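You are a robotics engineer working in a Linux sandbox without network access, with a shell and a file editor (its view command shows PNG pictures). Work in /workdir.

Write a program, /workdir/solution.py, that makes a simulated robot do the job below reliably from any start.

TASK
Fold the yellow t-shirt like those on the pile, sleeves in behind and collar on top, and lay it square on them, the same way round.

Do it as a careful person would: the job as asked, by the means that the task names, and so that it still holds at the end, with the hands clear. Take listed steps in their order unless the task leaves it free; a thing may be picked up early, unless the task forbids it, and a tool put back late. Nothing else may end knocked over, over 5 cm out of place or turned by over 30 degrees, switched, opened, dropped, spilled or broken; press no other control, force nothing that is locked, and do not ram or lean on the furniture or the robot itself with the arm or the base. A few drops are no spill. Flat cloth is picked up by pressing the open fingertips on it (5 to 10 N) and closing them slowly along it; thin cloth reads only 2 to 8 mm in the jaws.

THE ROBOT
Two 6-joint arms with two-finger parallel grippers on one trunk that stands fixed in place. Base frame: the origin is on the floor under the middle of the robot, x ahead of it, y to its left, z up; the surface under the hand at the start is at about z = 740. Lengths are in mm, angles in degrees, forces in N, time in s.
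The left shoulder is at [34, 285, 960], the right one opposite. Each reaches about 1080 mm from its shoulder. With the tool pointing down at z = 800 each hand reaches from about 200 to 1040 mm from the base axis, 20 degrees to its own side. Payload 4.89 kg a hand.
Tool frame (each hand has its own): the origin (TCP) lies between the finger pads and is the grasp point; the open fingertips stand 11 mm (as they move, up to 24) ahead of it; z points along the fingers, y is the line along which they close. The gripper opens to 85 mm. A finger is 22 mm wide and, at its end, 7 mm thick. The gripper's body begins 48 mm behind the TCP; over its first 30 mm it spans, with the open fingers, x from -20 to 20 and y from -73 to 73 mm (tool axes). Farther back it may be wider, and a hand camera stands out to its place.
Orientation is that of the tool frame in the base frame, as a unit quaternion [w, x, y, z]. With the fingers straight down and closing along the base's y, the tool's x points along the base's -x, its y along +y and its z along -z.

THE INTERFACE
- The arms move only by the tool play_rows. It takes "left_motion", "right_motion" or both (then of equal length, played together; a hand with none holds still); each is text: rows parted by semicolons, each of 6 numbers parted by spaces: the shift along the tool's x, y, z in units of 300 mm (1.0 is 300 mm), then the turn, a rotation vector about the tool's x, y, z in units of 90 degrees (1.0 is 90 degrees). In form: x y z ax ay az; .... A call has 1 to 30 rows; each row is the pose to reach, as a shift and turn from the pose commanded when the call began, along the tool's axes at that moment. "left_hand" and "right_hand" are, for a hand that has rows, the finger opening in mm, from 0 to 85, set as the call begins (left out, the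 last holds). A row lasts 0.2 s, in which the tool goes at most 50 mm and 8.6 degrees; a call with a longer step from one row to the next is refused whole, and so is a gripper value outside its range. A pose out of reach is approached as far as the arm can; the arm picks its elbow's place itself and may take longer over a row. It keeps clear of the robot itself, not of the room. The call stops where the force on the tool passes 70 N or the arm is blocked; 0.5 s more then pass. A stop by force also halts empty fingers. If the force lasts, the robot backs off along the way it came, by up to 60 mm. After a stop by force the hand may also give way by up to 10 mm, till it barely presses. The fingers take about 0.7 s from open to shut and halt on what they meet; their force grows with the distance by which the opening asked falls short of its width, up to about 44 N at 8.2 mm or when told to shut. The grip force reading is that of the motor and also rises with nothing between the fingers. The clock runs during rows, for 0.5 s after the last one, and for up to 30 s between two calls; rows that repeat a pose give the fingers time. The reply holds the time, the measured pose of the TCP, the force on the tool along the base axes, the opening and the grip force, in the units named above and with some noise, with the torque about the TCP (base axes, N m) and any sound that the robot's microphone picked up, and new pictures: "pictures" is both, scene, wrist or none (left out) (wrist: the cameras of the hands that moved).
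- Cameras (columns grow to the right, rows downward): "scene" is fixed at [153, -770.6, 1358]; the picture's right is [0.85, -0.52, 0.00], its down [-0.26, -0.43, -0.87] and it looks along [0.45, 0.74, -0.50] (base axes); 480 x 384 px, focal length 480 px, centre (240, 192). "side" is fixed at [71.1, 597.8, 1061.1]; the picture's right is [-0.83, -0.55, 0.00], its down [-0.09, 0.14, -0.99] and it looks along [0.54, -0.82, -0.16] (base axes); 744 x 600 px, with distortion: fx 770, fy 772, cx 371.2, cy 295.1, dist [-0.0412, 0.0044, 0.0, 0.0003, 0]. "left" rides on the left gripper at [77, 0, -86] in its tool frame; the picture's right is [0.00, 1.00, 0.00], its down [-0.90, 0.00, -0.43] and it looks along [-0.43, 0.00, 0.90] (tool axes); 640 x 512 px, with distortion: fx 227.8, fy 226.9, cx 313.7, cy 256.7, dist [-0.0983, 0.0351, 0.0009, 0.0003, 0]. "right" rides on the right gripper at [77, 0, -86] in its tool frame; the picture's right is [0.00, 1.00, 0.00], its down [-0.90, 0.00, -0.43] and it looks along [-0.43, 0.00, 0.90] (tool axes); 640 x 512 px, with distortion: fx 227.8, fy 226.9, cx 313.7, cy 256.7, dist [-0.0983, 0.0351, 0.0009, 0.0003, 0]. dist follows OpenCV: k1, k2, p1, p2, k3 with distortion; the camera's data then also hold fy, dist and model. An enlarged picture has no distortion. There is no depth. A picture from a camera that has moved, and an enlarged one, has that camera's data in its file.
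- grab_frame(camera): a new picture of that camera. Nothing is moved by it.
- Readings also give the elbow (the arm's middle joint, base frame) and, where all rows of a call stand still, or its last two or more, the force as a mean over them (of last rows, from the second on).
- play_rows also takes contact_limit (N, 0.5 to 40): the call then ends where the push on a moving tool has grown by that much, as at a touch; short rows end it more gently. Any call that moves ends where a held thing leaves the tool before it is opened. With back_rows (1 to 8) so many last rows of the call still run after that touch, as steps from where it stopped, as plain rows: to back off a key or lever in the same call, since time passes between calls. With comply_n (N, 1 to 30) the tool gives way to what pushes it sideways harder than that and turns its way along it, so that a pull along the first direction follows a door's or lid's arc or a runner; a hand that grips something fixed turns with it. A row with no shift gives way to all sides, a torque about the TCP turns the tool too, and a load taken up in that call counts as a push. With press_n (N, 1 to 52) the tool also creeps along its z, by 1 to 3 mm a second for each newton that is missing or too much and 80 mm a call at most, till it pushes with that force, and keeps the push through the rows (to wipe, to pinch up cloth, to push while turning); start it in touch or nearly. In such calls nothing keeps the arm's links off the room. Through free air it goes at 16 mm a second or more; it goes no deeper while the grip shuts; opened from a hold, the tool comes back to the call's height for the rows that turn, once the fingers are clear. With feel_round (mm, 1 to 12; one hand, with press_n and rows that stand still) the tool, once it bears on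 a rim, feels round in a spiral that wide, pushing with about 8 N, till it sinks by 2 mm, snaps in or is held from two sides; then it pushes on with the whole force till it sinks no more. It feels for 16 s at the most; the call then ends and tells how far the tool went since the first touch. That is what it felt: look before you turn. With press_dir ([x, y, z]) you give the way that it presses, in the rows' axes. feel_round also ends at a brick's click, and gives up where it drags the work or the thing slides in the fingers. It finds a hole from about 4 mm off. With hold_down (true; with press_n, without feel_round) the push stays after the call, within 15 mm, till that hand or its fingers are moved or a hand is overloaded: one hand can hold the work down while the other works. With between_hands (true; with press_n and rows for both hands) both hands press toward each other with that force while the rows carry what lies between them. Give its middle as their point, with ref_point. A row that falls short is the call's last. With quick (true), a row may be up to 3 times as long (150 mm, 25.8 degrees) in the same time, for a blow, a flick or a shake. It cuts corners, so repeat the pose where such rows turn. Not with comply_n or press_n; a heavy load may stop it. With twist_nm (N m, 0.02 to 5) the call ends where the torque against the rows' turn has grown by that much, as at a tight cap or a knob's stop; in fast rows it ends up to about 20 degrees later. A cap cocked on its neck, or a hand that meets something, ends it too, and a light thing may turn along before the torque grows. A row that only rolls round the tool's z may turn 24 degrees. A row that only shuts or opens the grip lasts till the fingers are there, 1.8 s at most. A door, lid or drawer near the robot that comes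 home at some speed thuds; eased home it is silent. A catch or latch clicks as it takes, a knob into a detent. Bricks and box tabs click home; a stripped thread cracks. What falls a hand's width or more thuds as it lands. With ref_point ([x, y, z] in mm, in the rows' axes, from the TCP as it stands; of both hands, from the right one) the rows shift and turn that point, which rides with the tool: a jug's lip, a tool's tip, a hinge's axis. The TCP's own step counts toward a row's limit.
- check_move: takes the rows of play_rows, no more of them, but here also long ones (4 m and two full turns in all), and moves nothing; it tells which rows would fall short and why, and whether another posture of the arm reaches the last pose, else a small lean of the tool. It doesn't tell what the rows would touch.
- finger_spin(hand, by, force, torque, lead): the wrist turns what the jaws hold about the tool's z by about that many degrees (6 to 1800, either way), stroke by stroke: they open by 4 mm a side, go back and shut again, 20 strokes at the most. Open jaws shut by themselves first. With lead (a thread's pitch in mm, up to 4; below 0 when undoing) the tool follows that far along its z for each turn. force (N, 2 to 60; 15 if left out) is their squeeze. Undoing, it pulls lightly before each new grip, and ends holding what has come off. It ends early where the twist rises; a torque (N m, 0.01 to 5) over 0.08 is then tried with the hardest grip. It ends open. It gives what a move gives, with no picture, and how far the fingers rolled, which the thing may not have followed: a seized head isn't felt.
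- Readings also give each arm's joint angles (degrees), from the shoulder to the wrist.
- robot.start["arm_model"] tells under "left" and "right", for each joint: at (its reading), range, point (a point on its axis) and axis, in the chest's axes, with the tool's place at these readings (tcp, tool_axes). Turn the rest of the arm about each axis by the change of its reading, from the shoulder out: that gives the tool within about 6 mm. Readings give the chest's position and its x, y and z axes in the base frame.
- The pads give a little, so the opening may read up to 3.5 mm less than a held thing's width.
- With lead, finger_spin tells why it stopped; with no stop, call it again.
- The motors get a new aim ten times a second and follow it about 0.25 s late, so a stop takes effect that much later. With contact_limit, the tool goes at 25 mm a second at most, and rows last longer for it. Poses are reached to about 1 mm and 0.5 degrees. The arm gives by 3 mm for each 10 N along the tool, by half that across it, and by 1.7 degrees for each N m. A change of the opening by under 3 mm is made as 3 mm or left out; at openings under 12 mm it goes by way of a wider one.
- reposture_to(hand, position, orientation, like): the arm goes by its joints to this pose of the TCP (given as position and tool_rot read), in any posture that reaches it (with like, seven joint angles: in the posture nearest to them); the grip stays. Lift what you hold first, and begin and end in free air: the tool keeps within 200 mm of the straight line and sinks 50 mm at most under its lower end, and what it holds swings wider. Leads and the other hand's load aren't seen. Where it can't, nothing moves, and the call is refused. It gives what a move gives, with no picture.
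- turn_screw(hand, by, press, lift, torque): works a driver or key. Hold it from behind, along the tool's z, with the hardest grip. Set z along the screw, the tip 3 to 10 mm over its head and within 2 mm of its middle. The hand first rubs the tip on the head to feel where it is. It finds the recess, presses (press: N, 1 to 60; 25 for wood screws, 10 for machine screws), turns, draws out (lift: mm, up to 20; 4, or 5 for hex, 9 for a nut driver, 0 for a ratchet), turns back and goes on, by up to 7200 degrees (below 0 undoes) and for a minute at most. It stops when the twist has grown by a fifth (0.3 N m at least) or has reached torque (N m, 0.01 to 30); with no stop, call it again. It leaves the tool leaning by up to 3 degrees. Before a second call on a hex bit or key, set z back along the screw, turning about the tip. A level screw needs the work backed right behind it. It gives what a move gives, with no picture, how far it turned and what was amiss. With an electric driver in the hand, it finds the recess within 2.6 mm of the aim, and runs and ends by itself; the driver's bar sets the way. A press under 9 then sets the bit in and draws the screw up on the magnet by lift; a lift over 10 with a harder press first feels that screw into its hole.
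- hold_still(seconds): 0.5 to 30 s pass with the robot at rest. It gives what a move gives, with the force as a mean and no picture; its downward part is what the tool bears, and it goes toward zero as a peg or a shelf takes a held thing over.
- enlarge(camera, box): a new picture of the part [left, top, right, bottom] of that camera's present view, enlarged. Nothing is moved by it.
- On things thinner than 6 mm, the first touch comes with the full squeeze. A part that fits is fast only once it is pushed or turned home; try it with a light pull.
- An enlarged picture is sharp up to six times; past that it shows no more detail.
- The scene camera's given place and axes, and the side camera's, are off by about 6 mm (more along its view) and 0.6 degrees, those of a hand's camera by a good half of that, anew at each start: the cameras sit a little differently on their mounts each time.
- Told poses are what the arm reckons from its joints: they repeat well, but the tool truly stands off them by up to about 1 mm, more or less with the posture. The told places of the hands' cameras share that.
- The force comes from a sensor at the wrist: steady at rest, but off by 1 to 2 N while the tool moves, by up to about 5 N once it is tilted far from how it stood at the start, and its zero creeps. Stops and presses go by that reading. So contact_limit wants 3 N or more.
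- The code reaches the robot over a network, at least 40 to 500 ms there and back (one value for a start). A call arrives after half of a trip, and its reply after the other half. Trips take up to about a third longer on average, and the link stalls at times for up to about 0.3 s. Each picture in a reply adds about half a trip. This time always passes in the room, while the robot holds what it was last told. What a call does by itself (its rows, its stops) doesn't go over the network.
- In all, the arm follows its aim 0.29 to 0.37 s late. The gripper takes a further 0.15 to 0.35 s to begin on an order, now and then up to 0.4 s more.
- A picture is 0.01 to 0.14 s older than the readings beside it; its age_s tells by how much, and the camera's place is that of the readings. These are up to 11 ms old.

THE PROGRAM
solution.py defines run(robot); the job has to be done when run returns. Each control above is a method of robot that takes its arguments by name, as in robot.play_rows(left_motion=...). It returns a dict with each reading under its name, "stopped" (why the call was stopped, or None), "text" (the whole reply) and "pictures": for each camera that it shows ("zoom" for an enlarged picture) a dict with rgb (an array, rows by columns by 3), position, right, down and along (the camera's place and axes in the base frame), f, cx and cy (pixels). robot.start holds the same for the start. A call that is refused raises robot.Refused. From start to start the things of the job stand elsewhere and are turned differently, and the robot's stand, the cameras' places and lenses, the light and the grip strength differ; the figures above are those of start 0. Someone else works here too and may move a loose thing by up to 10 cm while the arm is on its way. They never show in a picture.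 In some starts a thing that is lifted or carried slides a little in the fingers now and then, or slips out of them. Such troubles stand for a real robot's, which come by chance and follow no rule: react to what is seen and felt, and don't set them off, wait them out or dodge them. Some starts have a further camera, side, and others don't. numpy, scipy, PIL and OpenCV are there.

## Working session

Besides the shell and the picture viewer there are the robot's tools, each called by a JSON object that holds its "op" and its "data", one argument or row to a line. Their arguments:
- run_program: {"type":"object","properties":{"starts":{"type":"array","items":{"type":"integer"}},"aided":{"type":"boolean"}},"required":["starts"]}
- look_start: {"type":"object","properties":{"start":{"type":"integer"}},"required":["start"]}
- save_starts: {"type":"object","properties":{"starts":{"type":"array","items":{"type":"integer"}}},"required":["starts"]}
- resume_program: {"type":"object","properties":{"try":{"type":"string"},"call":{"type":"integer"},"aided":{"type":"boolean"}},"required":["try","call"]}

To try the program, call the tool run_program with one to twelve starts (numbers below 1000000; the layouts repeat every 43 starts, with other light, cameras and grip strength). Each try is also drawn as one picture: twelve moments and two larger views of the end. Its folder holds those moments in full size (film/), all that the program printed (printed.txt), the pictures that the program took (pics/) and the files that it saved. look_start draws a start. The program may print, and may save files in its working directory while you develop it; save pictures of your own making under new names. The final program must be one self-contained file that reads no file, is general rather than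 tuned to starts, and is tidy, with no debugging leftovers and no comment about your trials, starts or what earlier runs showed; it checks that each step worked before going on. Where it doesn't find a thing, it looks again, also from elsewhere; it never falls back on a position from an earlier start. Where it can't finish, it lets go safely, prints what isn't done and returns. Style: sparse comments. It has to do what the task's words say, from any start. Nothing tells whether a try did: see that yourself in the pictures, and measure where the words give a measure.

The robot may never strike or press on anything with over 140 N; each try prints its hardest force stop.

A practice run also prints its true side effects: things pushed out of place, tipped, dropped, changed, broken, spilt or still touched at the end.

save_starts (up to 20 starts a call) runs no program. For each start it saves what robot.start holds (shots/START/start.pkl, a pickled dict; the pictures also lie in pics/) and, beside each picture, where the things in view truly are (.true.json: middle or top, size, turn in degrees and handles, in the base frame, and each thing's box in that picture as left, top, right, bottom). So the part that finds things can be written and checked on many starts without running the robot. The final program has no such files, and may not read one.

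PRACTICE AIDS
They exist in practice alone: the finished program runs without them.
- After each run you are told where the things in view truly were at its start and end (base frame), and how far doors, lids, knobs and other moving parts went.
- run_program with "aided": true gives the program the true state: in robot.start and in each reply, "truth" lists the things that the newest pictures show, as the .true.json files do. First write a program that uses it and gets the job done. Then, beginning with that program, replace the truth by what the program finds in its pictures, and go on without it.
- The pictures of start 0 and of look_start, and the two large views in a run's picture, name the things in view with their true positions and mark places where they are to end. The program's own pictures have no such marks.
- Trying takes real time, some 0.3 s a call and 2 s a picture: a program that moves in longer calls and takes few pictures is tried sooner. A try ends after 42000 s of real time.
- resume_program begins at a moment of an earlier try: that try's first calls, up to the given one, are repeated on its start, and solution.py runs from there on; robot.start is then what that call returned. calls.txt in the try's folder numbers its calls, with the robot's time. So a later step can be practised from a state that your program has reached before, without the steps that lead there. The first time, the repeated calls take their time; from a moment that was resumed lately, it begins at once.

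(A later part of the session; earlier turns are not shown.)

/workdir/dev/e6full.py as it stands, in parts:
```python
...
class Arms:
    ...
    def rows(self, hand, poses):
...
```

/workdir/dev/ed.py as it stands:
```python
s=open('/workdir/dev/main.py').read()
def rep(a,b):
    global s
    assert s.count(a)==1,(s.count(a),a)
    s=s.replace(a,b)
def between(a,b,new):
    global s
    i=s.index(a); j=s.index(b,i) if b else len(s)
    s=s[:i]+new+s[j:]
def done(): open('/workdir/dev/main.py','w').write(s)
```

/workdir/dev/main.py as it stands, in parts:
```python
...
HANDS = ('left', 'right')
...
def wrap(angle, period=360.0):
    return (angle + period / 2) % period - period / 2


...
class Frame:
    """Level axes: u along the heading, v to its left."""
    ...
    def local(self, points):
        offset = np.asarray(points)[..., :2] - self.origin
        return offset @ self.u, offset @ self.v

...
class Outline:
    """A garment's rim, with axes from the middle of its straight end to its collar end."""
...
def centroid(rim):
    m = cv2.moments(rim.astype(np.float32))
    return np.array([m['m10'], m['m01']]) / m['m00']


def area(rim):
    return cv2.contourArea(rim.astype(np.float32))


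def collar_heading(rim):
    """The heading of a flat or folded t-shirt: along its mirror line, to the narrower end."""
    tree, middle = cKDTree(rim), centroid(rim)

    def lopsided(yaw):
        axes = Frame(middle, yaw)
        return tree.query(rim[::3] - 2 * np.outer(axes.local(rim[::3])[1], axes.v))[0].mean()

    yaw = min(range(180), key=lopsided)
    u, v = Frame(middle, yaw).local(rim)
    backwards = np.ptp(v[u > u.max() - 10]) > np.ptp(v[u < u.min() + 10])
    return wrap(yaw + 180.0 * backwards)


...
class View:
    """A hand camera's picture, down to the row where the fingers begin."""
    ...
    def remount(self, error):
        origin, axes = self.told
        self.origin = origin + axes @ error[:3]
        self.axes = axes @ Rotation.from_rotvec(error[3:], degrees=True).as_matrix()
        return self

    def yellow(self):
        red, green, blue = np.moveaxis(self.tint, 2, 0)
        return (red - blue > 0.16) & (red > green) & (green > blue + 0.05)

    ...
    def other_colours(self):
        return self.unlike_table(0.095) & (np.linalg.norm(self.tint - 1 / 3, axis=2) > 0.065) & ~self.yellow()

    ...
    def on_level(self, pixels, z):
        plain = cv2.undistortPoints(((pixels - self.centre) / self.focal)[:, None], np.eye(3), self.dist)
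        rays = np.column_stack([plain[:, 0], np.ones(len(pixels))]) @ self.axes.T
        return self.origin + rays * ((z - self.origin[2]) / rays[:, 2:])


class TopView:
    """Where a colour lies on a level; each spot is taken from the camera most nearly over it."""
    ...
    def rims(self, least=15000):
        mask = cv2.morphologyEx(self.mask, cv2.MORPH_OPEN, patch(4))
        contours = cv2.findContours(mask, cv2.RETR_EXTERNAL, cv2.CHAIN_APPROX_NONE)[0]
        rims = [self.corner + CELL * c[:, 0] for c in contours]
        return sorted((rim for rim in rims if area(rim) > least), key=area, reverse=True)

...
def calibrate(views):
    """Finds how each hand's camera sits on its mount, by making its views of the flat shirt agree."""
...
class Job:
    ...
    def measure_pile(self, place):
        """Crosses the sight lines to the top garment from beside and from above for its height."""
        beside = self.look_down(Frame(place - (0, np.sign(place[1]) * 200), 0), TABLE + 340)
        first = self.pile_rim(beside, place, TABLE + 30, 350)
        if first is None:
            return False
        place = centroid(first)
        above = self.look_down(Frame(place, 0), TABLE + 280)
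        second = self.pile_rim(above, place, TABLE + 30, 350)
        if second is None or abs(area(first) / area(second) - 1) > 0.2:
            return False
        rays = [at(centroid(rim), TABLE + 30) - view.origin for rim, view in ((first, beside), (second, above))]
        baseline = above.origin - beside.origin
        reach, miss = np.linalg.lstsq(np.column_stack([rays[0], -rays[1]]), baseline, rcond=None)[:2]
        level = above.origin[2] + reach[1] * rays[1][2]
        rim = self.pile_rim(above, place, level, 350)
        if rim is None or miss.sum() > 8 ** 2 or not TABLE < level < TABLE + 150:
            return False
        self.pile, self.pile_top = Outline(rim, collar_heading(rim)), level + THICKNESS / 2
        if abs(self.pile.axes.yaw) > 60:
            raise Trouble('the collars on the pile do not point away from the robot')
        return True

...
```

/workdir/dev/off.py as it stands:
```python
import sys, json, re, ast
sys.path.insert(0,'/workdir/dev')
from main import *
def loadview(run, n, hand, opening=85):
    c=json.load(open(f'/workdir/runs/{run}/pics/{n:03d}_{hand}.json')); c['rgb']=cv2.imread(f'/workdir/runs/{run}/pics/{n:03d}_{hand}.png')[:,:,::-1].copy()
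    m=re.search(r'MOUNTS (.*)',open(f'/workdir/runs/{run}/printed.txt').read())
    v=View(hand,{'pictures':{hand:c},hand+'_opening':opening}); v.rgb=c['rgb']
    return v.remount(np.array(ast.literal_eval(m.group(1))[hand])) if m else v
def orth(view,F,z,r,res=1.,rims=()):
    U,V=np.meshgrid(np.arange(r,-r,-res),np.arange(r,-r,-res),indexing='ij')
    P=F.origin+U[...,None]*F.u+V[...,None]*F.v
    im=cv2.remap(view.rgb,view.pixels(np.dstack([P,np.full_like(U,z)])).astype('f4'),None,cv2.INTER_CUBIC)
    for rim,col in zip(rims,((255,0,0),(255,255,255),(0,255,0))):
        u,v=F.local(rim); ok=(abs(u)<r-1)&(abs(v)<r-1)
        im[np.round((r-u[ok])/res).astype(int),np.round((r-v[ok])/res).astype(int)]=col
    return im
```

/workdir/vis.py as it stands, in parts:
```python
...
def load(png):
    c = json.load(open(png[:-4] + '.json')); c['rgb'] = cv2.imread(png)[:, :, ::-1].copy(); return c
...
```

View /tmp/s.png

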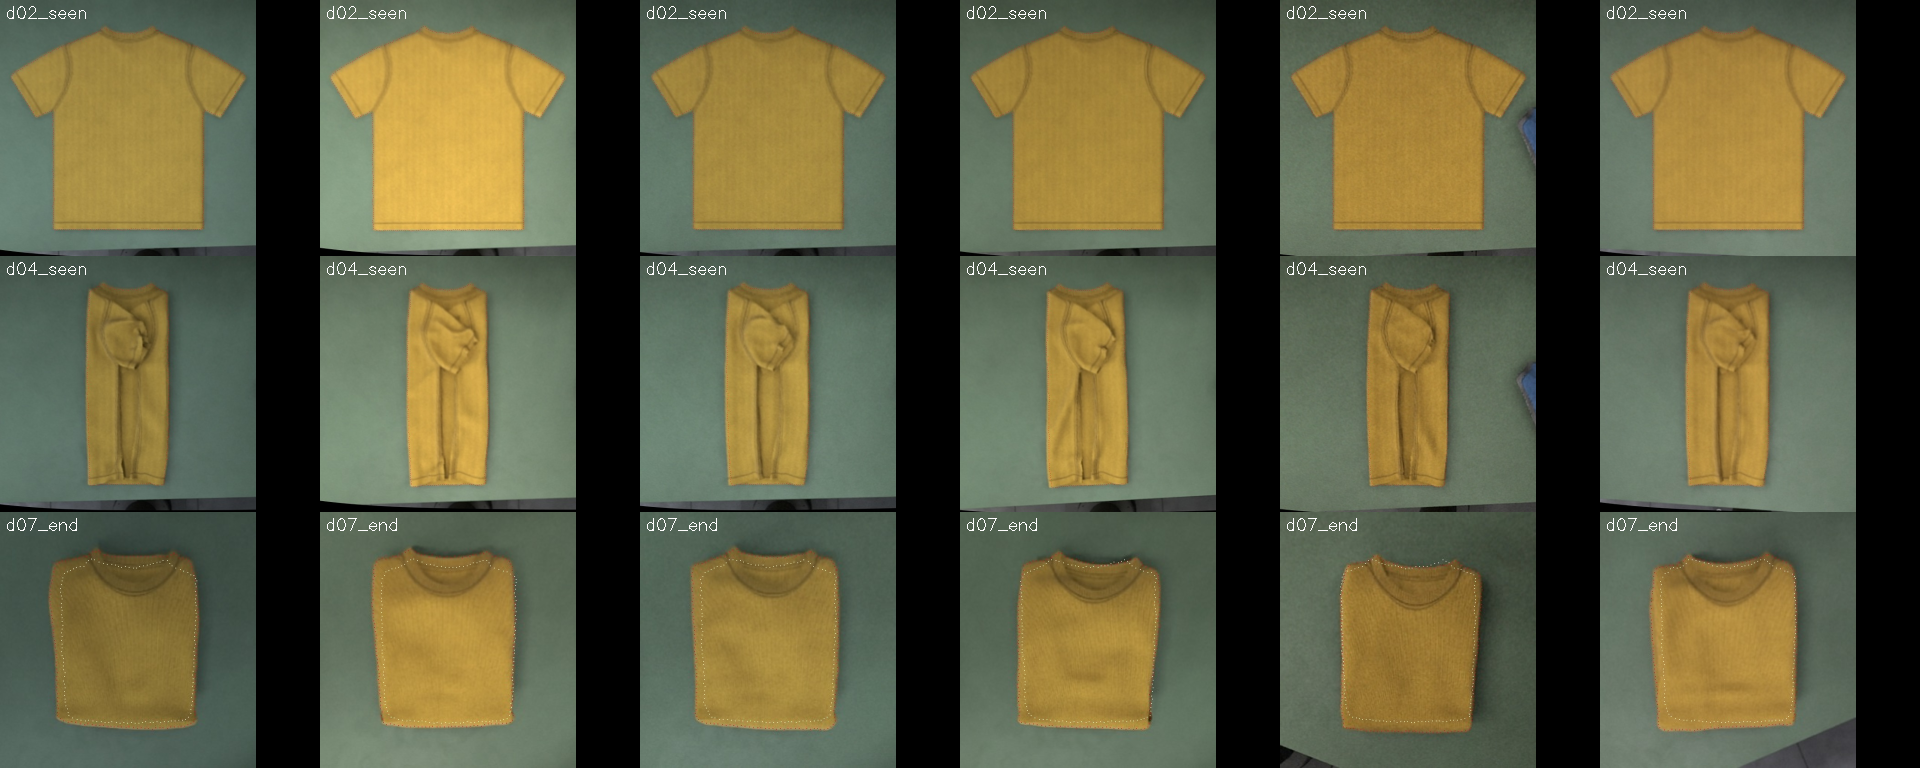

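{"op": "run_program", "data": {
  "starts": [21526,21538,21501,21502,21503,21505,21506,21508,21512,21513,21514,21515]
}}

```text
start 21526: the program ran to its end; ended at 174 s after 55 calls; force stops 0; side effects: none; picture: runs/025_start21526/film.png
truly, at the start (base frame, mm): yellow t-shirt middle [588.0, -32.0, 742.0], its own corners (two of the hem, then the upper outer ends) [[364.0, -209.0, 742.0], [348.0, 124.0, 742.0], [690.0, 226.0, 743.0], [714.0, -278.0, 743.0]], the middle of its top edge [790.0, -22.0, 742.0], 100% lying open; folded blue t-shirt middle [648.0, -449.0, 771.0], turned -116.0 degrees; folded grey t-shirt middle [657.0, -445.0, 750.0], turned -119.0 degrees
truly, at the end (base frame, mm): yellow t-shirt middle [635.0, -438.0, 796.0], its own corners (two of the hem, then the upper outer ends) [[739.0, -423.0, 785.0], [696.0, -499.0, 788.0], [690.0, -401.0, 798.0], [661.0, -499.0, 805.0]], the middle of its top edge [740.0, -487.0, 783.0], 28% lying open; folded blue t-shirt middle [648.0, -449.0, 771.0], turned -116.0 degrees; folded grey t-shirt middle [657.0, -445.0, 750.0], turned -119.0 degrees

start 21538: the program ran to its end; ended at 164 s after 48 calls; force stops 0; side effects: none; picture: runs/025_start21538/film.png
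truly, at the start (base frame, mm): yellow t-shirt middle [686.0, -101.0, 742.0], its own corners (two of the hem, then the upper outer ends) [[505.0, -322.0, 742.0], [419.0, 0.0, 742.0], [732.0, 173.0, 743.0], [862.0, -315.0, 743.0]], the middle of its top edge [882.0, -48.0, 742.0], 100% lying open; folded blue t-shirt middle [635.0, -582.0, 771.0], turned -72.0 degrees; folded grey t-shirt middle [643.0, -576.0, 750.0], turned -74.0 degrees
truly, at the end (base frame, mm): yellow t-shirt middle [618.0, -582.0, 794.0], its own corners (two of the hem, then the upper outer ends) [[684.0, -514.0, 786.0], [719.0, -583.0, 786.0], [646.0, -539.0, 798.0], [683.0, -599.0, 796.0]], the middle of its top edge [728.0, -548.0, 783.0], 29% lying open; folded blue t-shirt middle [634.0, -582.0, 771.0], turned -72.0 degrees; folded grey t-shirt middle [643.0, -576.0, 750.0], turned -74.0 degrees

start 21501: the program ran to its end; ended at 133 s after 49 calls; force stops 0; side effects: none; picture: runs/025_start21501/film.png
truly, at the start (base frame, mm): yellow t-shirt middle [561.0, 61.0, 742.0], its own corners (two of the hem, then the upper outer ends) [[353.0, -134.0, 742.0], [309.0, 196.0, 742.0], [642.0, 326.0, 743.0], [707.0, -174.0, 743.0]], the middle of its top edge [762.0, 88.0, 742.0], 100% lying open; folded blue t-shirt middle [548.0, -412.0, 771.0], turned -105.0 degrees; folded grey t-shirt middle [557.0, -413.0, 750.0], turned -108.0 degrees
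truly, at the end (base frame, mm): yellow t-shirt middle [537.0, -407.0, 793.0], its own corners (two of the hem, then the upper outer ends) [[628.0, -401.0, 799.0], [616.0, -466.0, 786.0], [592.0, -373.0, 798.0], [557.0, -456.0, 798.0]], the middle of its top edge [654.0, -427.0, 783.0], 29% lying open; folded blue t-shirt middle [548.0, -412.0, 771.0], turned -105.0 degrees; folded grey t-shirt middle [557.0, -413.0, 750.0], turned -108.0 degrees

start 21502: the program ran to its end; ended at 141 s after 50 calls; force stops 0; side effects: none; picture: runs/025_start21502/film.png
truly, at the start (base frame, mm): yellow t-shirt middle [594.0, -41.0, 742.0], its own corners (two of the hem, then the upper outer ends) [[328.0, -143.0, 742.0], [413.0, 179.0, 742.0], [769.0, 174.0, 742.0], [641.0, -314.0, 743.0]], the middle of its top edge [790.0, -93.0, 742.0], 100% lying open; folded blue t-shirt middle [437.0, -464.0, 771.0], turned -85.0 degrees; folded grey t-shirt middle [449.0, -454.0, 750.0], turned -88.0 degrees
truly, at the end (base frame, mm): yellow t-shirt middle [428.0, -466.0, 794.0], its own corners (two of the hem, then the upper outer ends) [[513.0, -407.0, 786.0], [517.0, -497.0, 788.0], [461.0, -411.0, 797.0], [481.0, -504.0, 801.0]], the middle of its top edge [550.0, -459.0, 782.0], 29% lying open; folded blue t-shirt middle [437.0, -464.0, 771.0], turned -85.0 degrees; folded grey t-shirt middle [449.0, -454.0, 750.0], turned -88.0 degrees

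start 21503: the program ran to its end; ended at 154 s after 50 calls; force stops 0; side effects: none; picture: runs/025_start21503/film.png
truly, at the start (base frame, mm): yellow t-shirt middle [551.0, 34.0, 742.0], its own corners (two of the hem, then the upper outer ends) [[347.0, -166.0, 742.0], [297.0, 163.0, 742.0], [626.0, 300.0, 743.0], [702.0, -199.0, 743.0]], the middle of its top edge [751.0, 64.0, 742.0], 100% lying open; folded blue t-shirt middle [597.0, -353.0, 771.0], turned -118.0 degrees; folded grey t-shirt middle [605.0, -351.0, 750.0], turned -121.0 degrees
truly, at the end (base frame, mm): yellow t-shirt middle [586.0, -344.0, 794.0], its own corners (two of the hem, then the upper outer ends) [[678.0, -365.0, 788.0], [644.0, -416.0, 785.0], [641.0, -315.0, 791.0], [594.0, -404.0, 804.0]], the middle of its top edge [693.0, -392.0, 783.0], 28% lying open; folded blue t-shirt middle [597.0, -353.0, 771.0], turned -118.0 degrees; folded grey t-shirt middle [605.0, -351.0, 750.0], turned -121.0 degrees

start 21505: the program ran to its end; ended at 153 s after 51 calls; force stops 0; side effects: none; picture: runs/025_start21505/film.png
truly, at the start (base frame, mm): yellow t-shirt middle [684.0, 58.0, 742.0], its own corners (two of the hem, then the upper outer ends) [[553.0, -195.0, 742.0], [402.0, 101.0, 742.0], [672.0, 335.0, 743.0], [901.0, -115.0, 743.0]], the middle of its top edge [865.0, 150.0, 742.0], 100% lying open; folded blue t-shirt middle [559.0, -441.0, 771.0], turned -73.0 degrees; folded grey t-shirt middle [568.0, -428.0, 750.0], turned -75.0 degrees
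truly, at the end (base frame, mm): yellow t-shirt middle [549.0, -447.0, 794.0], its own corners (two of the hem, then the upper outer ends) [[625.0, -388.0, 794.0], [658.0, -465.0, 786.0], [569.0, -390.0, 793.0], [592.0, -489.0, 796.0]], the middle of its top edge [658.0, -416.0, 783.0], 28% lying open; folded blue t-shirt middle [559.0, -441.0, 771.0], turned -72.0 degrees; folded grey t-shirt middle [568.0, -428.0, 750.0], turned -75.0 degrees

start 21506: the program ran to its end; ended at 144 s after 49 calls; force stops 0; side effects: none; picture: runs/025_start21506/film.png
truly, at the start (base frame, mm): yellow t-shirt middle [674.0, 49.0, 742.0], its own corners (two of the hem, then the upper outer ends) [[462.0, -142.0, 742.0], [425.0, 189.0, 742.0], [760.0, 312.0, 743.0], [815.0, -189.0, 743.0]], the middle of its top edge [875.0, 71.0, 742.0], 100% lying open; folded blue t-shirt middle [557.0, -422.0, 771.0], turned -107.0 degrees; folded grey t-shirt middle [566.0, -420.0, 750.0], turned -110.0 degrees
truly, at the end (base frame, mm): yellow t-shirt middle [545.0, -418.0, 795.0], its own corners (two of the hem, then the upper outer ends) [[658.0, -389.0, 787.0], [604.0, -472.0, 787.0], [602.0, -391.0, 798.0], [577.0, -471.0, 803.0]], the middle of its top edge [660.0, -452.0, 783.0], 30% lying open; folded blue t-shirt middle [557.0, -422.0, 771.0], turned -107.0 degrees; folded grey t-shirt middle [566.0, -420.0, 750.0], turned -110.0 degrees

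start 21508: the program ran to its end; ended at 141 s after 51 calls; force stops 0; side effects: none; picture: runs/025_start21508/film.png
truly, at the start (base frame, mm): yellow t-shirt middle [576.0, 52.0, 742.0], its own corners (two of the hem, then the upper outer ends) [[361.0, -136.0, 742.0], [329.0, 195.0, 742.0], [666.0, 314.0, 743.0], [714.0, -189.0, 743.0]], the middle of its top edge [778.0, 71.0, 742.0], 100% lying open; folded blue t-shirt middle [493.0, -484.0, 771.0], turned -75.0 degrees; folded grey t-shirt middle [502.0, -477.0, 750.0], turned -77.0 degrees
truly, at the end (base frame, mm): yellow t-shirt middle [475.0, -486.0, 795.0], its own corners (two of the hem, then the upper outer ends) [[546.0, -422.0, 786.0], [581.0, -495.0, 786.0], [496.0, -422.0, 798.0], [516.0, -534.0, 798.0]], the middle of its top edge [588.0, -457.0, 783.0], 28% lying open; folded blue t-shirt middle [493.0, -484.0, 771.0], turned -75.0 degrees; folded grey t-shirt middle [502.0, -477.0, 750.0], turned -77.0 degrees

start 21512: the program ran to its end; ended at 152 s after 49 calls; force stops 0; side effects: none; picture: runs/025_start21512/film.png
truly, at the start (base frame, mm): yellow t-shirt middle [549.0, 24.0, 742.0], its own corners (two of the hem, then the upper outer ends) [[329.0, -158.0, 742.0], [306.0, 174.0, 742.0], [646.0, 284.0, 743.0], [681.0, -219.0, 743.0]], the middle of its top edge [751.0, 39.0, 742.0], 100% lying open; folded blue t-shirt middle [436.0, -453.0, 771.0], turned -110.0 degrees; folded grey t-shirt middle [445.0, -449.0, 750.0], turned -113.0 degrees
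truly, at the end (base frame, mm): yellow t-shirt middle [430.0, -451.0, 794.0], its own corners (two of the hem, then the upper outer ends) [[524.0, -447.0, 785.0], [497.0, -528.0, 785.0], [483.0, -421.0, 795.0], [450.0, -504.0, 801.0]], the middle of its top edge [542.0, -495.0, 783.0], 30% lying open; folded blue t-shirt middle [436.0, -453.0, 771.0], turned -110.0 degrees; folded grey t-shirt middle [445.0, -449.0, 750.0], turned -113.0 degrees

start 21513: the program ran to its end; ended at 7 s after 4 calls; force stops 0; side effects: none; picture: runs/025_start21513/film.png
truly, at the start (base frame, mm): yellow t-shirt middle [524.0, -53.0, 742.0], its own corners (two of the hem, then the upper outer ends) [[271.0, -184.0, 742.0], [319.0, 145.0, 742.0], [674.0, 180.0, 743.0], [601.0, -319.0, 743.0]], the middle of its top edge [724.0, -83.0, 742.0], 100% lying open; folded blue t-shirt middle [455.0, -407.0, 771.0], turned -75.0 degrees; folded grey t-shirt middle [465.0, -399.0, 750.0], turned -78.0 degrees
truly, at the end (base frame, mm): yellow t-shirt middle [524.0, -53.0, 742.0], its own corners (two of the hem, then the upper outer ends) [[271.0, -184.0, 742.0], [319.0, 145.0, 742.0], [674.0, 180.0, 743.0], [601.0, -319.0, 743.0]], the middle of its top edge [724.0, -83.0, 742.0], 100% lying open
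Not done: finding the t-shirt, making room behind its hem, finding the pile, folding the sides in, folding the hem up, laying it on the pile, getting it neat on the pile (the t-shirt does not lie with its hem toward the robot).

start 21514: the program ran to its end; ended at 140 s after 50 calls; force stops 0; side effects: none; picture: runs/025_start21514/film.png
truly, at the start (base frame, mm): yellow t-shirt middle [598.0, 34.0, 742.0], its own corners (two of the hem, then the upper outer ends) [[352.0, -111.0, 742.0], [383.0, 221.0, 742.0], [727.0, 274.0, 741.0], [690.0, -226.0, 743.0]], the middle of its top edge [799.0, 17.0, 742.0], 100% lying open; folded blue t-shirt middle [604.0, -394.0, 771.0], turned -92.0 degrees; folded grey t-shirt middle [614.0, -391.0, 750.0], turned -94.0 degrees
truly, at the end (base frame, mm): yellow t-shirt middle [589.0, -390.0, 795.0], its own corners (two of the hem, then the upper outer ends) [[674.0, -357.0, 788.0], [677.0, -446.0, 785.0], [624.0, -339.0, 798.0], [628.0, -432.0, 801.0]], the middle of its top edge [705.0, -395.0, 783.0], 29% lying open; folded blue t-shirt middle [604.0, -394.0, 771.0], turned -92.0 degrees; folded grey t-shirt middle [614.0, -391.0, 750.0], turned -94.0 degrees

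start 21515: the program ran to its end; ended at 153 s after 49 calls; force stops 0; side effects: none; picture: runs/025_start21515/film.png
truly, at the start (base frame, mm): yellow t-shirt middle [698.0, 112.0, 742.0], its own corners (two of the hem, then the upper outer ends) [[452.0, -32.0, 742.0], [482.0, 299.0, 742.0], [835.0, 353.0, 743.0], [789.0, -149.0, 743.0]], the middle of its top edge [900.0, 94.0, 742.0], 100% lying open; folded blue t-shirt middle [541.0, -356.0, 771.0], turned -103.0 degrees; folded grey t-shirt middle [551.0, -358.0, 750.0], turned -106.0 degrees
truly, at the end (base frame, mm): yellow t-shirt middle [528.0, -350.0, 794.0], its own corners (two of the hem, then the upper outer ends) [[631.0, -327.0, 787.0], [615.0, -415.0, 788.0], [569.0, -307.0, 791.0], [558.0, -399.0, 795.0]], the middle of its top edge [639.0, -375.0, 783.0], 28% lying open; folded blue t-shirt middle [541.0, -356.0, 771.0], turned -103.0 degrees; folded grey t-shirt middle [551.0, -358.0, 750.0], turned -106.0 degrees
```

```bash
cd /workdir/dev && cmp main.py ../solution.py; cat > j.sh <<'E'
#!/bin/bash
# j.sh RUN : judges all starts of a run; piles of layouts 30-42 come from piles.txt
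A=$(python - $1 <<'P'
import sys,glob,json
extra={int(l.split(',')[0]):l.strip().split(',',1)[1] for l in open('/workdir/dev/piles.txt')}
for d in sorted(glob.glob('/workdir/runs/%s_*'%sys.argv[1])):
    s=int(d.split('start')[1]); k=s%43
    if k<30:
        b=[t for f in glob.glob(f'/workdir/shots/{k}/pics/*.true.json') for t in json.load(open(f))['things'] if 'blue' in t['name']][0]
        print('%d,%d,%d,%d'%(s,*b['centre'][:2],b['yaw']))
    else: print('%d,%s'%(s,extra[k]))
P
)
python judge.py $1 $A | sed 's/(pile 229 x 189)//'
python -c "
import cv2; i=cv2.imread('/tmp/s.png'); cv2.imwrite('/tmp/s.png',cv2.resize(i,None,fx=.66,fy=.66,interpolation=cv2.INTER_AREA))"
E
printf '38,635,-582,-72\n42,550,-468,-110\n30,453,-339,-101\n' > piles.txt; bash j.sh 025
```

```text
21501 size 230 x 189   edges off: fold -0 collar +1 right -6 left +6  turn -0.3  collar off middle -9  sticks out 4 
21502 size 229 x 190   edges off: fold +1 collar -0 right +3 left -2  turn -0.6  collar off middle +2  sticks out 4 
21503 size 229 x 186   edges off: fold +3 collar -2 right -7 left +3  turn -1.0  collar off middle -4  sticks out 6 
21505 size 226 x 187   edges off: fold -1 collar -5 right +5 left -5  turn -2.2  collar off middle -7  sticks out 3 
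21506 size 231 x 197   edges off: fold +3 collar -1 right +3 left +4  turn -1.0  collar off middle -2  sticks out 4 
21508 size 229 x 185   edges off: fold +7 collar -8 right -3 left -1  turn -0.8  collar off middle +0  sticks out 3 
21512 size 232 x 193   edges off: fold -2 collar +7 right +4 left +0  turn -2.5  collar off middle +1  sticks out 4 Traceback (most recent call last):
  File "/workdir/dev/judge.py", line 8, in <module>
    i=[j for j,n in enumerate(ns) if j and z[n]<1060][0]
      ~~~~~~~~~~~~~~~~~~~~~~~~~~~~~~~~~~~~~~~~~~~~~~~^^^
IndexError: list index out of range
```

View /tmp/s.png

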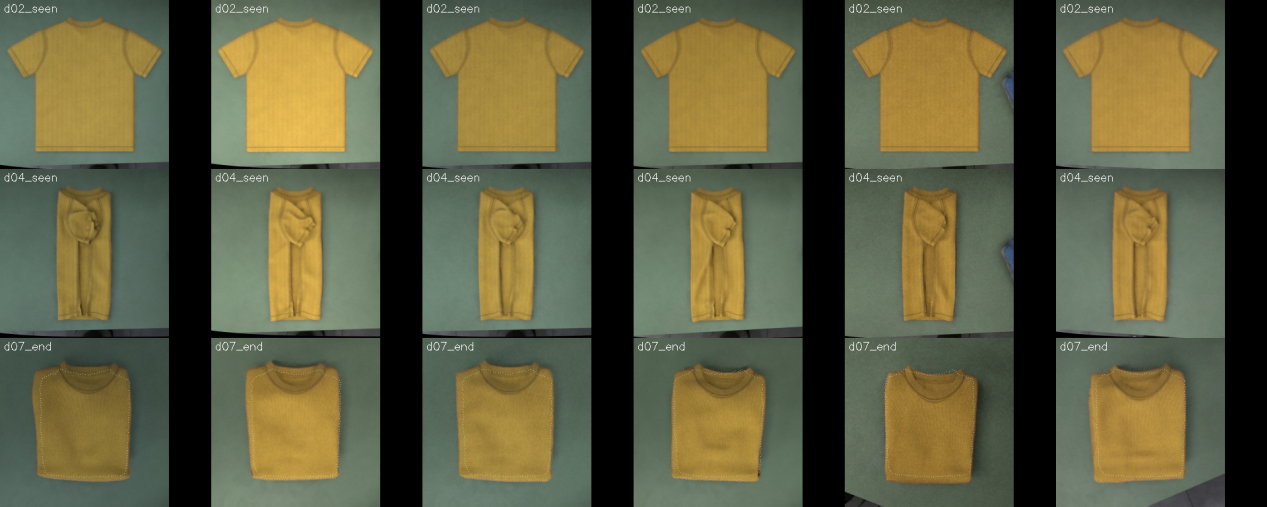

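```bash
cd /workdir/dev && sed -i 's/^    i=\[j for j,n in enumerate(ns) if j and z\[n\]<1060\]\[0\]/    if len(ns)<14: print(k,"ENDED EARLY"); continue\n&/' judge.py && bash j.sh 025 | tail -5; cp /tmp/s.png /tmp/s0.png; python - <<'E'
from off import *
import glob,os
run='025_start21513'; rows=[]
ns=sorted(int(os.path.basename(f)[:3]) for f in glob.glob(f'/workdir/runs/{run}/pics/*_right.json'))
for n in ns[1:]:
    V=[loadview(run,n,h) for h in HANDS]; t=TopView(V,View.yellow,(V[0].origin+V[1].origin)/2,743)
    print(n,V[0].origin,V[0].focal,V[1].focal,collar_heading(t.rims()[0]),area(t.rims()[0]))
    rows.append(np.hstack([v.rgb[:360,80:560] for v in V]+[cv2.resize(np.dstack([t.mask*200+t.seen*55]*3).astype('u1'),(360,360))]))
cv2.imwrite('/tmp/s.png',np.vstack(rows)[:,:,::-1])
E
```

```text
21513 ENDED EARLY
21514 size 223 x 186   edges off: fold +2 collar -8 right -7 left +4  turn +0.5  collar off middle -3  sticks out 5 
21515 size 225 x 189   edges off: fold +1 collar -7 right -4 left +5  turn +1.4  collar off middle -2  sticks out 3 
21526 size 230 x 185   edges off: fold +3 collar -6 right -9 left +8  turn +4.0  collar off middle +5  sticks out 5 
21538 size 228 x 199   edges off: fold +7 collar -7 right -3 left +13  turn +1.8  collar off middle -1  sticks out 7 
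1 [ 554.5  130.  1269.7] [227.8 226.9] [227.8 226.9] -9.0 150468.75159305334
2 [ 477.    57.9 1269.6] [227.8 226.9] [227.8 226.9] 171.0 154969.87698470056
```

View /tmp/s.png

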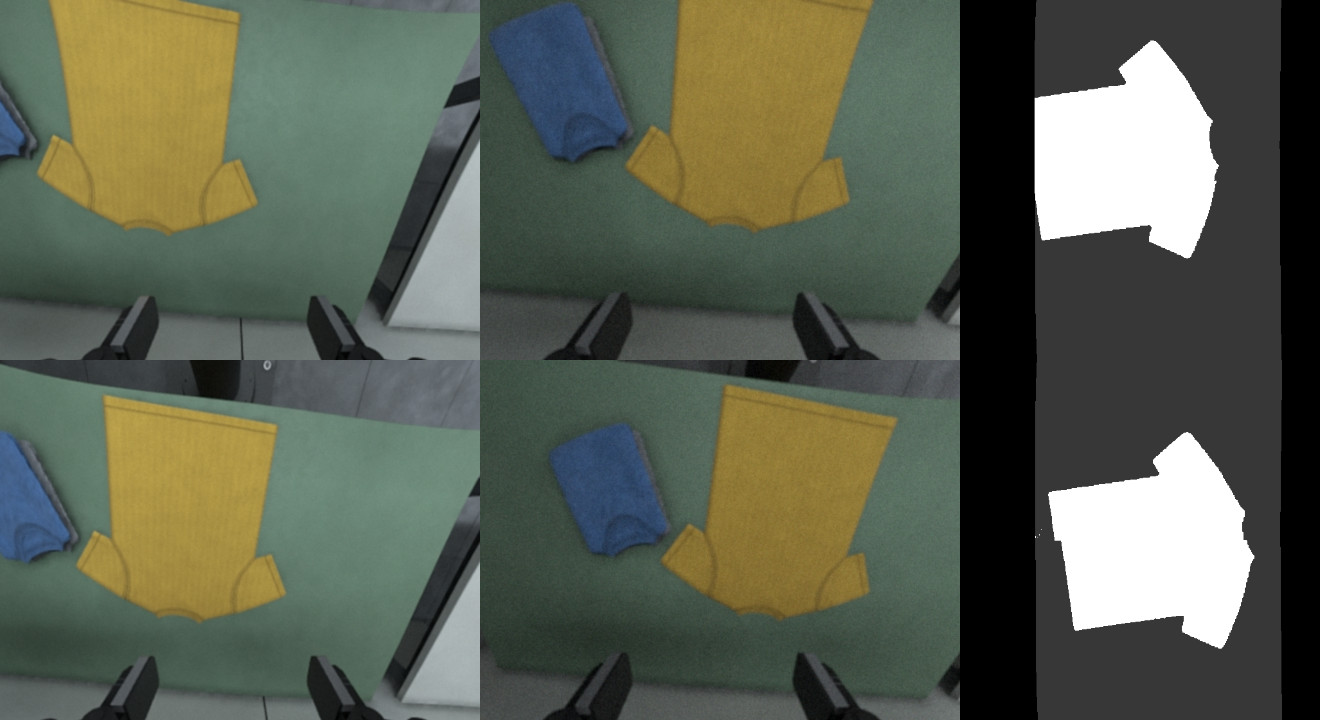

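View /tmp/s0.png

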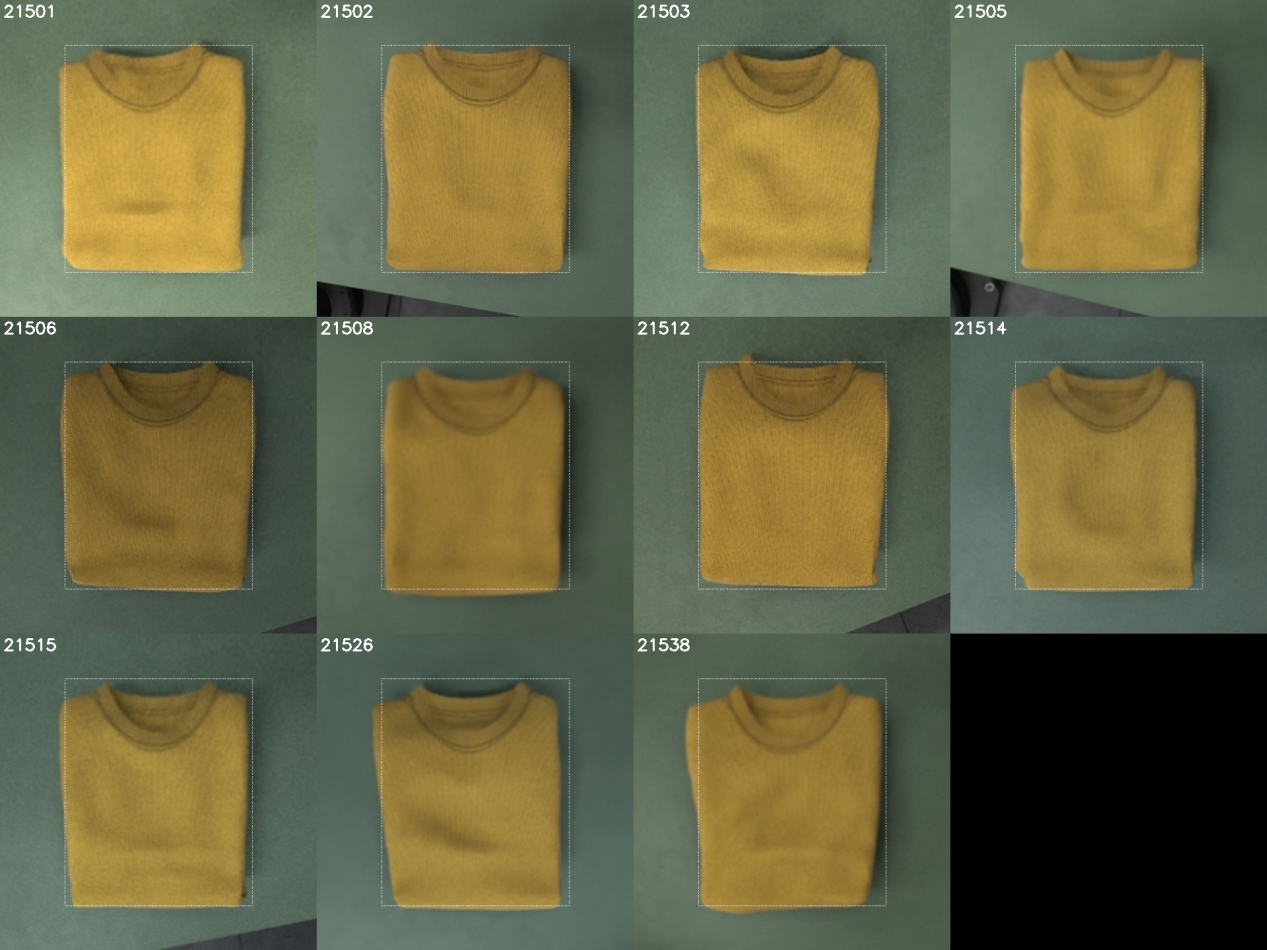

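```bash
cd /workdir/dev && cp main.py main_v25.py && cat > /tmp/e.py <<'E'
from ed import *
rep('''def collar_heading(rim):
    """The heading of a flat or folded t-shirt: along its mirror line, to the narrower end."""
''','''def collar_heading(rim, folded=False):
    """The heading of a t-shirt along its mirror line: to the sleeves or, if it is folded, to the narrower end."""
''')
rep('''    backwards = np.ptp(v[u > u.max() - 10]) > np.ptp(v[u < u.min() + 10])
''','''    if folded:
        backwards = np.ptp(v[u > u.max() - 10]) > np.ptp(v[u < u.min() + 10])
    else:
        backwards = u[np.argmax(abs(v))] < 0
''')
rep("Outline(rim, collar_heading(rim)), level","Outline(rim, collar_heading(rim, folded=True)), level")
done()
E
PYTHONPATH=. python /tmp/e.py
cat > stress.py <<'E'
from off import *
import glob,os
from multiprocessing import Pool
def one(d):
    run=os.path.basename(d); rng=np.random.default_rng(int(run[:3])*7+int(run.split('start')[1]))
    ns=sorted(int(os.path.basename(f)[:3]) for f in glob.glob(d+'/pics/*_right.json'))
    if len(ns)<10: return None
    z={n:json.load(open(f'{d}/pics/{n:03d}_right.json'))['position'][2] for n in ns}
    i=[j for j,n in enumerate(ns) if j and z[n]<1060][0]
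    m=calibrate([loadview(run,n,h) for n in ns[i-1:i+2] for h in HANDS])
    err={h:np.clip(rng.normal(size=6)*1.6,-3.3,3.3)*[3,3,5,.4,.4,.4] for h in HANDS}
    def L(n,h):
        v=loadview(run,n,h).remount(m[h]-err[h]); v.told=(v.origin,v.axes); return v
    def head(V): return collar_heading(TopView(V,View.yellow,(V[0].origin+V[1].origin)/2,743).rims()[0])
    dh=wrap(head([L(ns[i-1],h) for h in HANDS])-head([loadview(run,ns[i-1],h).remount(m[h]) for h in HANDS]))
    m2=calibrate([L(n,h) for n in ns[i-1:i+2] for h in HANDS]); miss=99
    if m2:
        px=np.array([[250.,60],[400,60],[320,220]])
        miss=max(abs(L(ns[i+2],h).remount(m2[h]).on_level(px,743)-loadview(run,ns[i+2],h).remount(m[h]).on_level(px,743)).max() for h in HANDS)
    low=[j for j,n in enumerate(ns) if z[n]<900][0]; v=loadview(run,ns[low-1],'right').remount(m['right'])
    rim=min(TopView([v],View.other_colours,v.origin,771,350).rims(),key=lambda r:np.linalg.norm(centroid(r)-v.origin[:2]))
    y=collar_heading(rim,True); u,w=Frame(centroid(rim),y).local(rim); tree=cKDTree(rim)
    def lop(yaw):
        a=Frame(centroid(rim),yaw); return tree.query(rim[::3]-2*np.outer(a.local(rim[::3])[1],a.v))[0].mean()
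    return run,abs(dh),miss,np.ptp(w[u>u.max()-10])/np.ptp(w[u<u.min()+10]),lop(y)/min(lop(y+a) for a in range(30,150)),np.concatenate([m[h] for h in HANDS])
D=[d for d in sorted(glob.glob('/workdir/runs/0[12]*_*')) if int(d.split('/')[-1][:3])>=15 and '023_' not in d]
R=[r for r in Pool(4).map(one,D) if r]
print(len(R))
for j,t in enumerate(['heading error','calibration miss mm','pile end ratio','pile mirror ratio'],1):
    print(t,'median %.2f'%np.median([r[j] for r in R]),[(r[0],round(float(r[j]),2)) for r in sorted(R,key=lambda r:-r[j])[:6]])
M=np.array([r[5] for r in R]).reshape(-1,6); print('mount sd',M.std(0).round(2),'max',abs(M).max(0).round(2))
E
timeout 570 python stress.py
```

```text
113
heading error median 1.00 [('016_start137', 3.0), ('020_start2047', 3.0), ('021_start81', 3.0), ('015_start46', 2.0), ('015_start52', 2.0), ('016_start149', 2.0)]
calibration miss mm median 0.05 [('020_start2047', 0.29), ('016_start149', 0.22), ('022_start12911', 0.18), ('022_start12904', 0.18), ('015_start49', 0.18), ('015_start107', 0.14)]
pile end ratio median 0.78 [('018_start149', 0.83), ('016_start133', 0.83), ('015_start49', 0.81), ('017_start187', 0.81), ('022_start12916', 0.81), ('025_start21505', 0.81)]
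pile mirror ratio median 0.36 [('019_start36', 0.43), ('020_start81', 0.42), ('016_start134', 0.41), ('021_start10', 0.41), ('025_start21508', 0.41), ('022_start12916', 0.4)]
mount sd [2.33 2.26 4.26 0.24 0.25 0.29] max [ 5.9   7.31 13.4   1.07  0.7   0.75]
```

```bash
cd /workdir/dev && cat > col.py <<'E'
from off import *
import glob,os
from multiprocessing import Pool
def one(d):
    run=os.path.basename(d)
    ns=sorted(int(os.path.basename(f)[:3]) for f in glob.glob(d+'/pics/*_right.json'))
    out=[]
    for h in HANDS:
        try: v=loadview(run,ns[1],h)
        except Exception: continue
        y=np.median(v.tint[v.yellow()],0); t=np.median(v.tint[~v.yellow()],0)
        o=cv2.erode(v.other_colours().astype('u1'),np.ones((7,7)))>0
        b=np.median(v.tint[o],0) if o.sum()>1500 else np.full(3,np.nan)
        out.append([y[0]-y[2]-.16,y[0]-y[1],y[1]-y[2]-.05,.16-(t[0]-t[2]),np.linalg.norm(b-t)-.095,np.linalg.norm(b-1/3)-.065])
    return out
A=np.array(sum(Pool(4).map(one,[d for d in glob.glob('/workdir/runs/0[12]*_*')]),[]))
print(len(A)); print('mean',np.nanmean(A,0).round(3)); print('sd  ',np.nanstd(A,0).round(3)); print('min ',np.nanmin(A,0).round(3))
E
python col.py; cp main.py ../solution.py; awk 'length>120' main.py
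```

```text
277
mean [0.125 0.083 0.152 0.162 0.056 0.077]
sd   [0.019 0.014 0.008 0.021 0.006 0.017]
min  [0.05  0.039 0.104 0.115 0.039 0.041]
```

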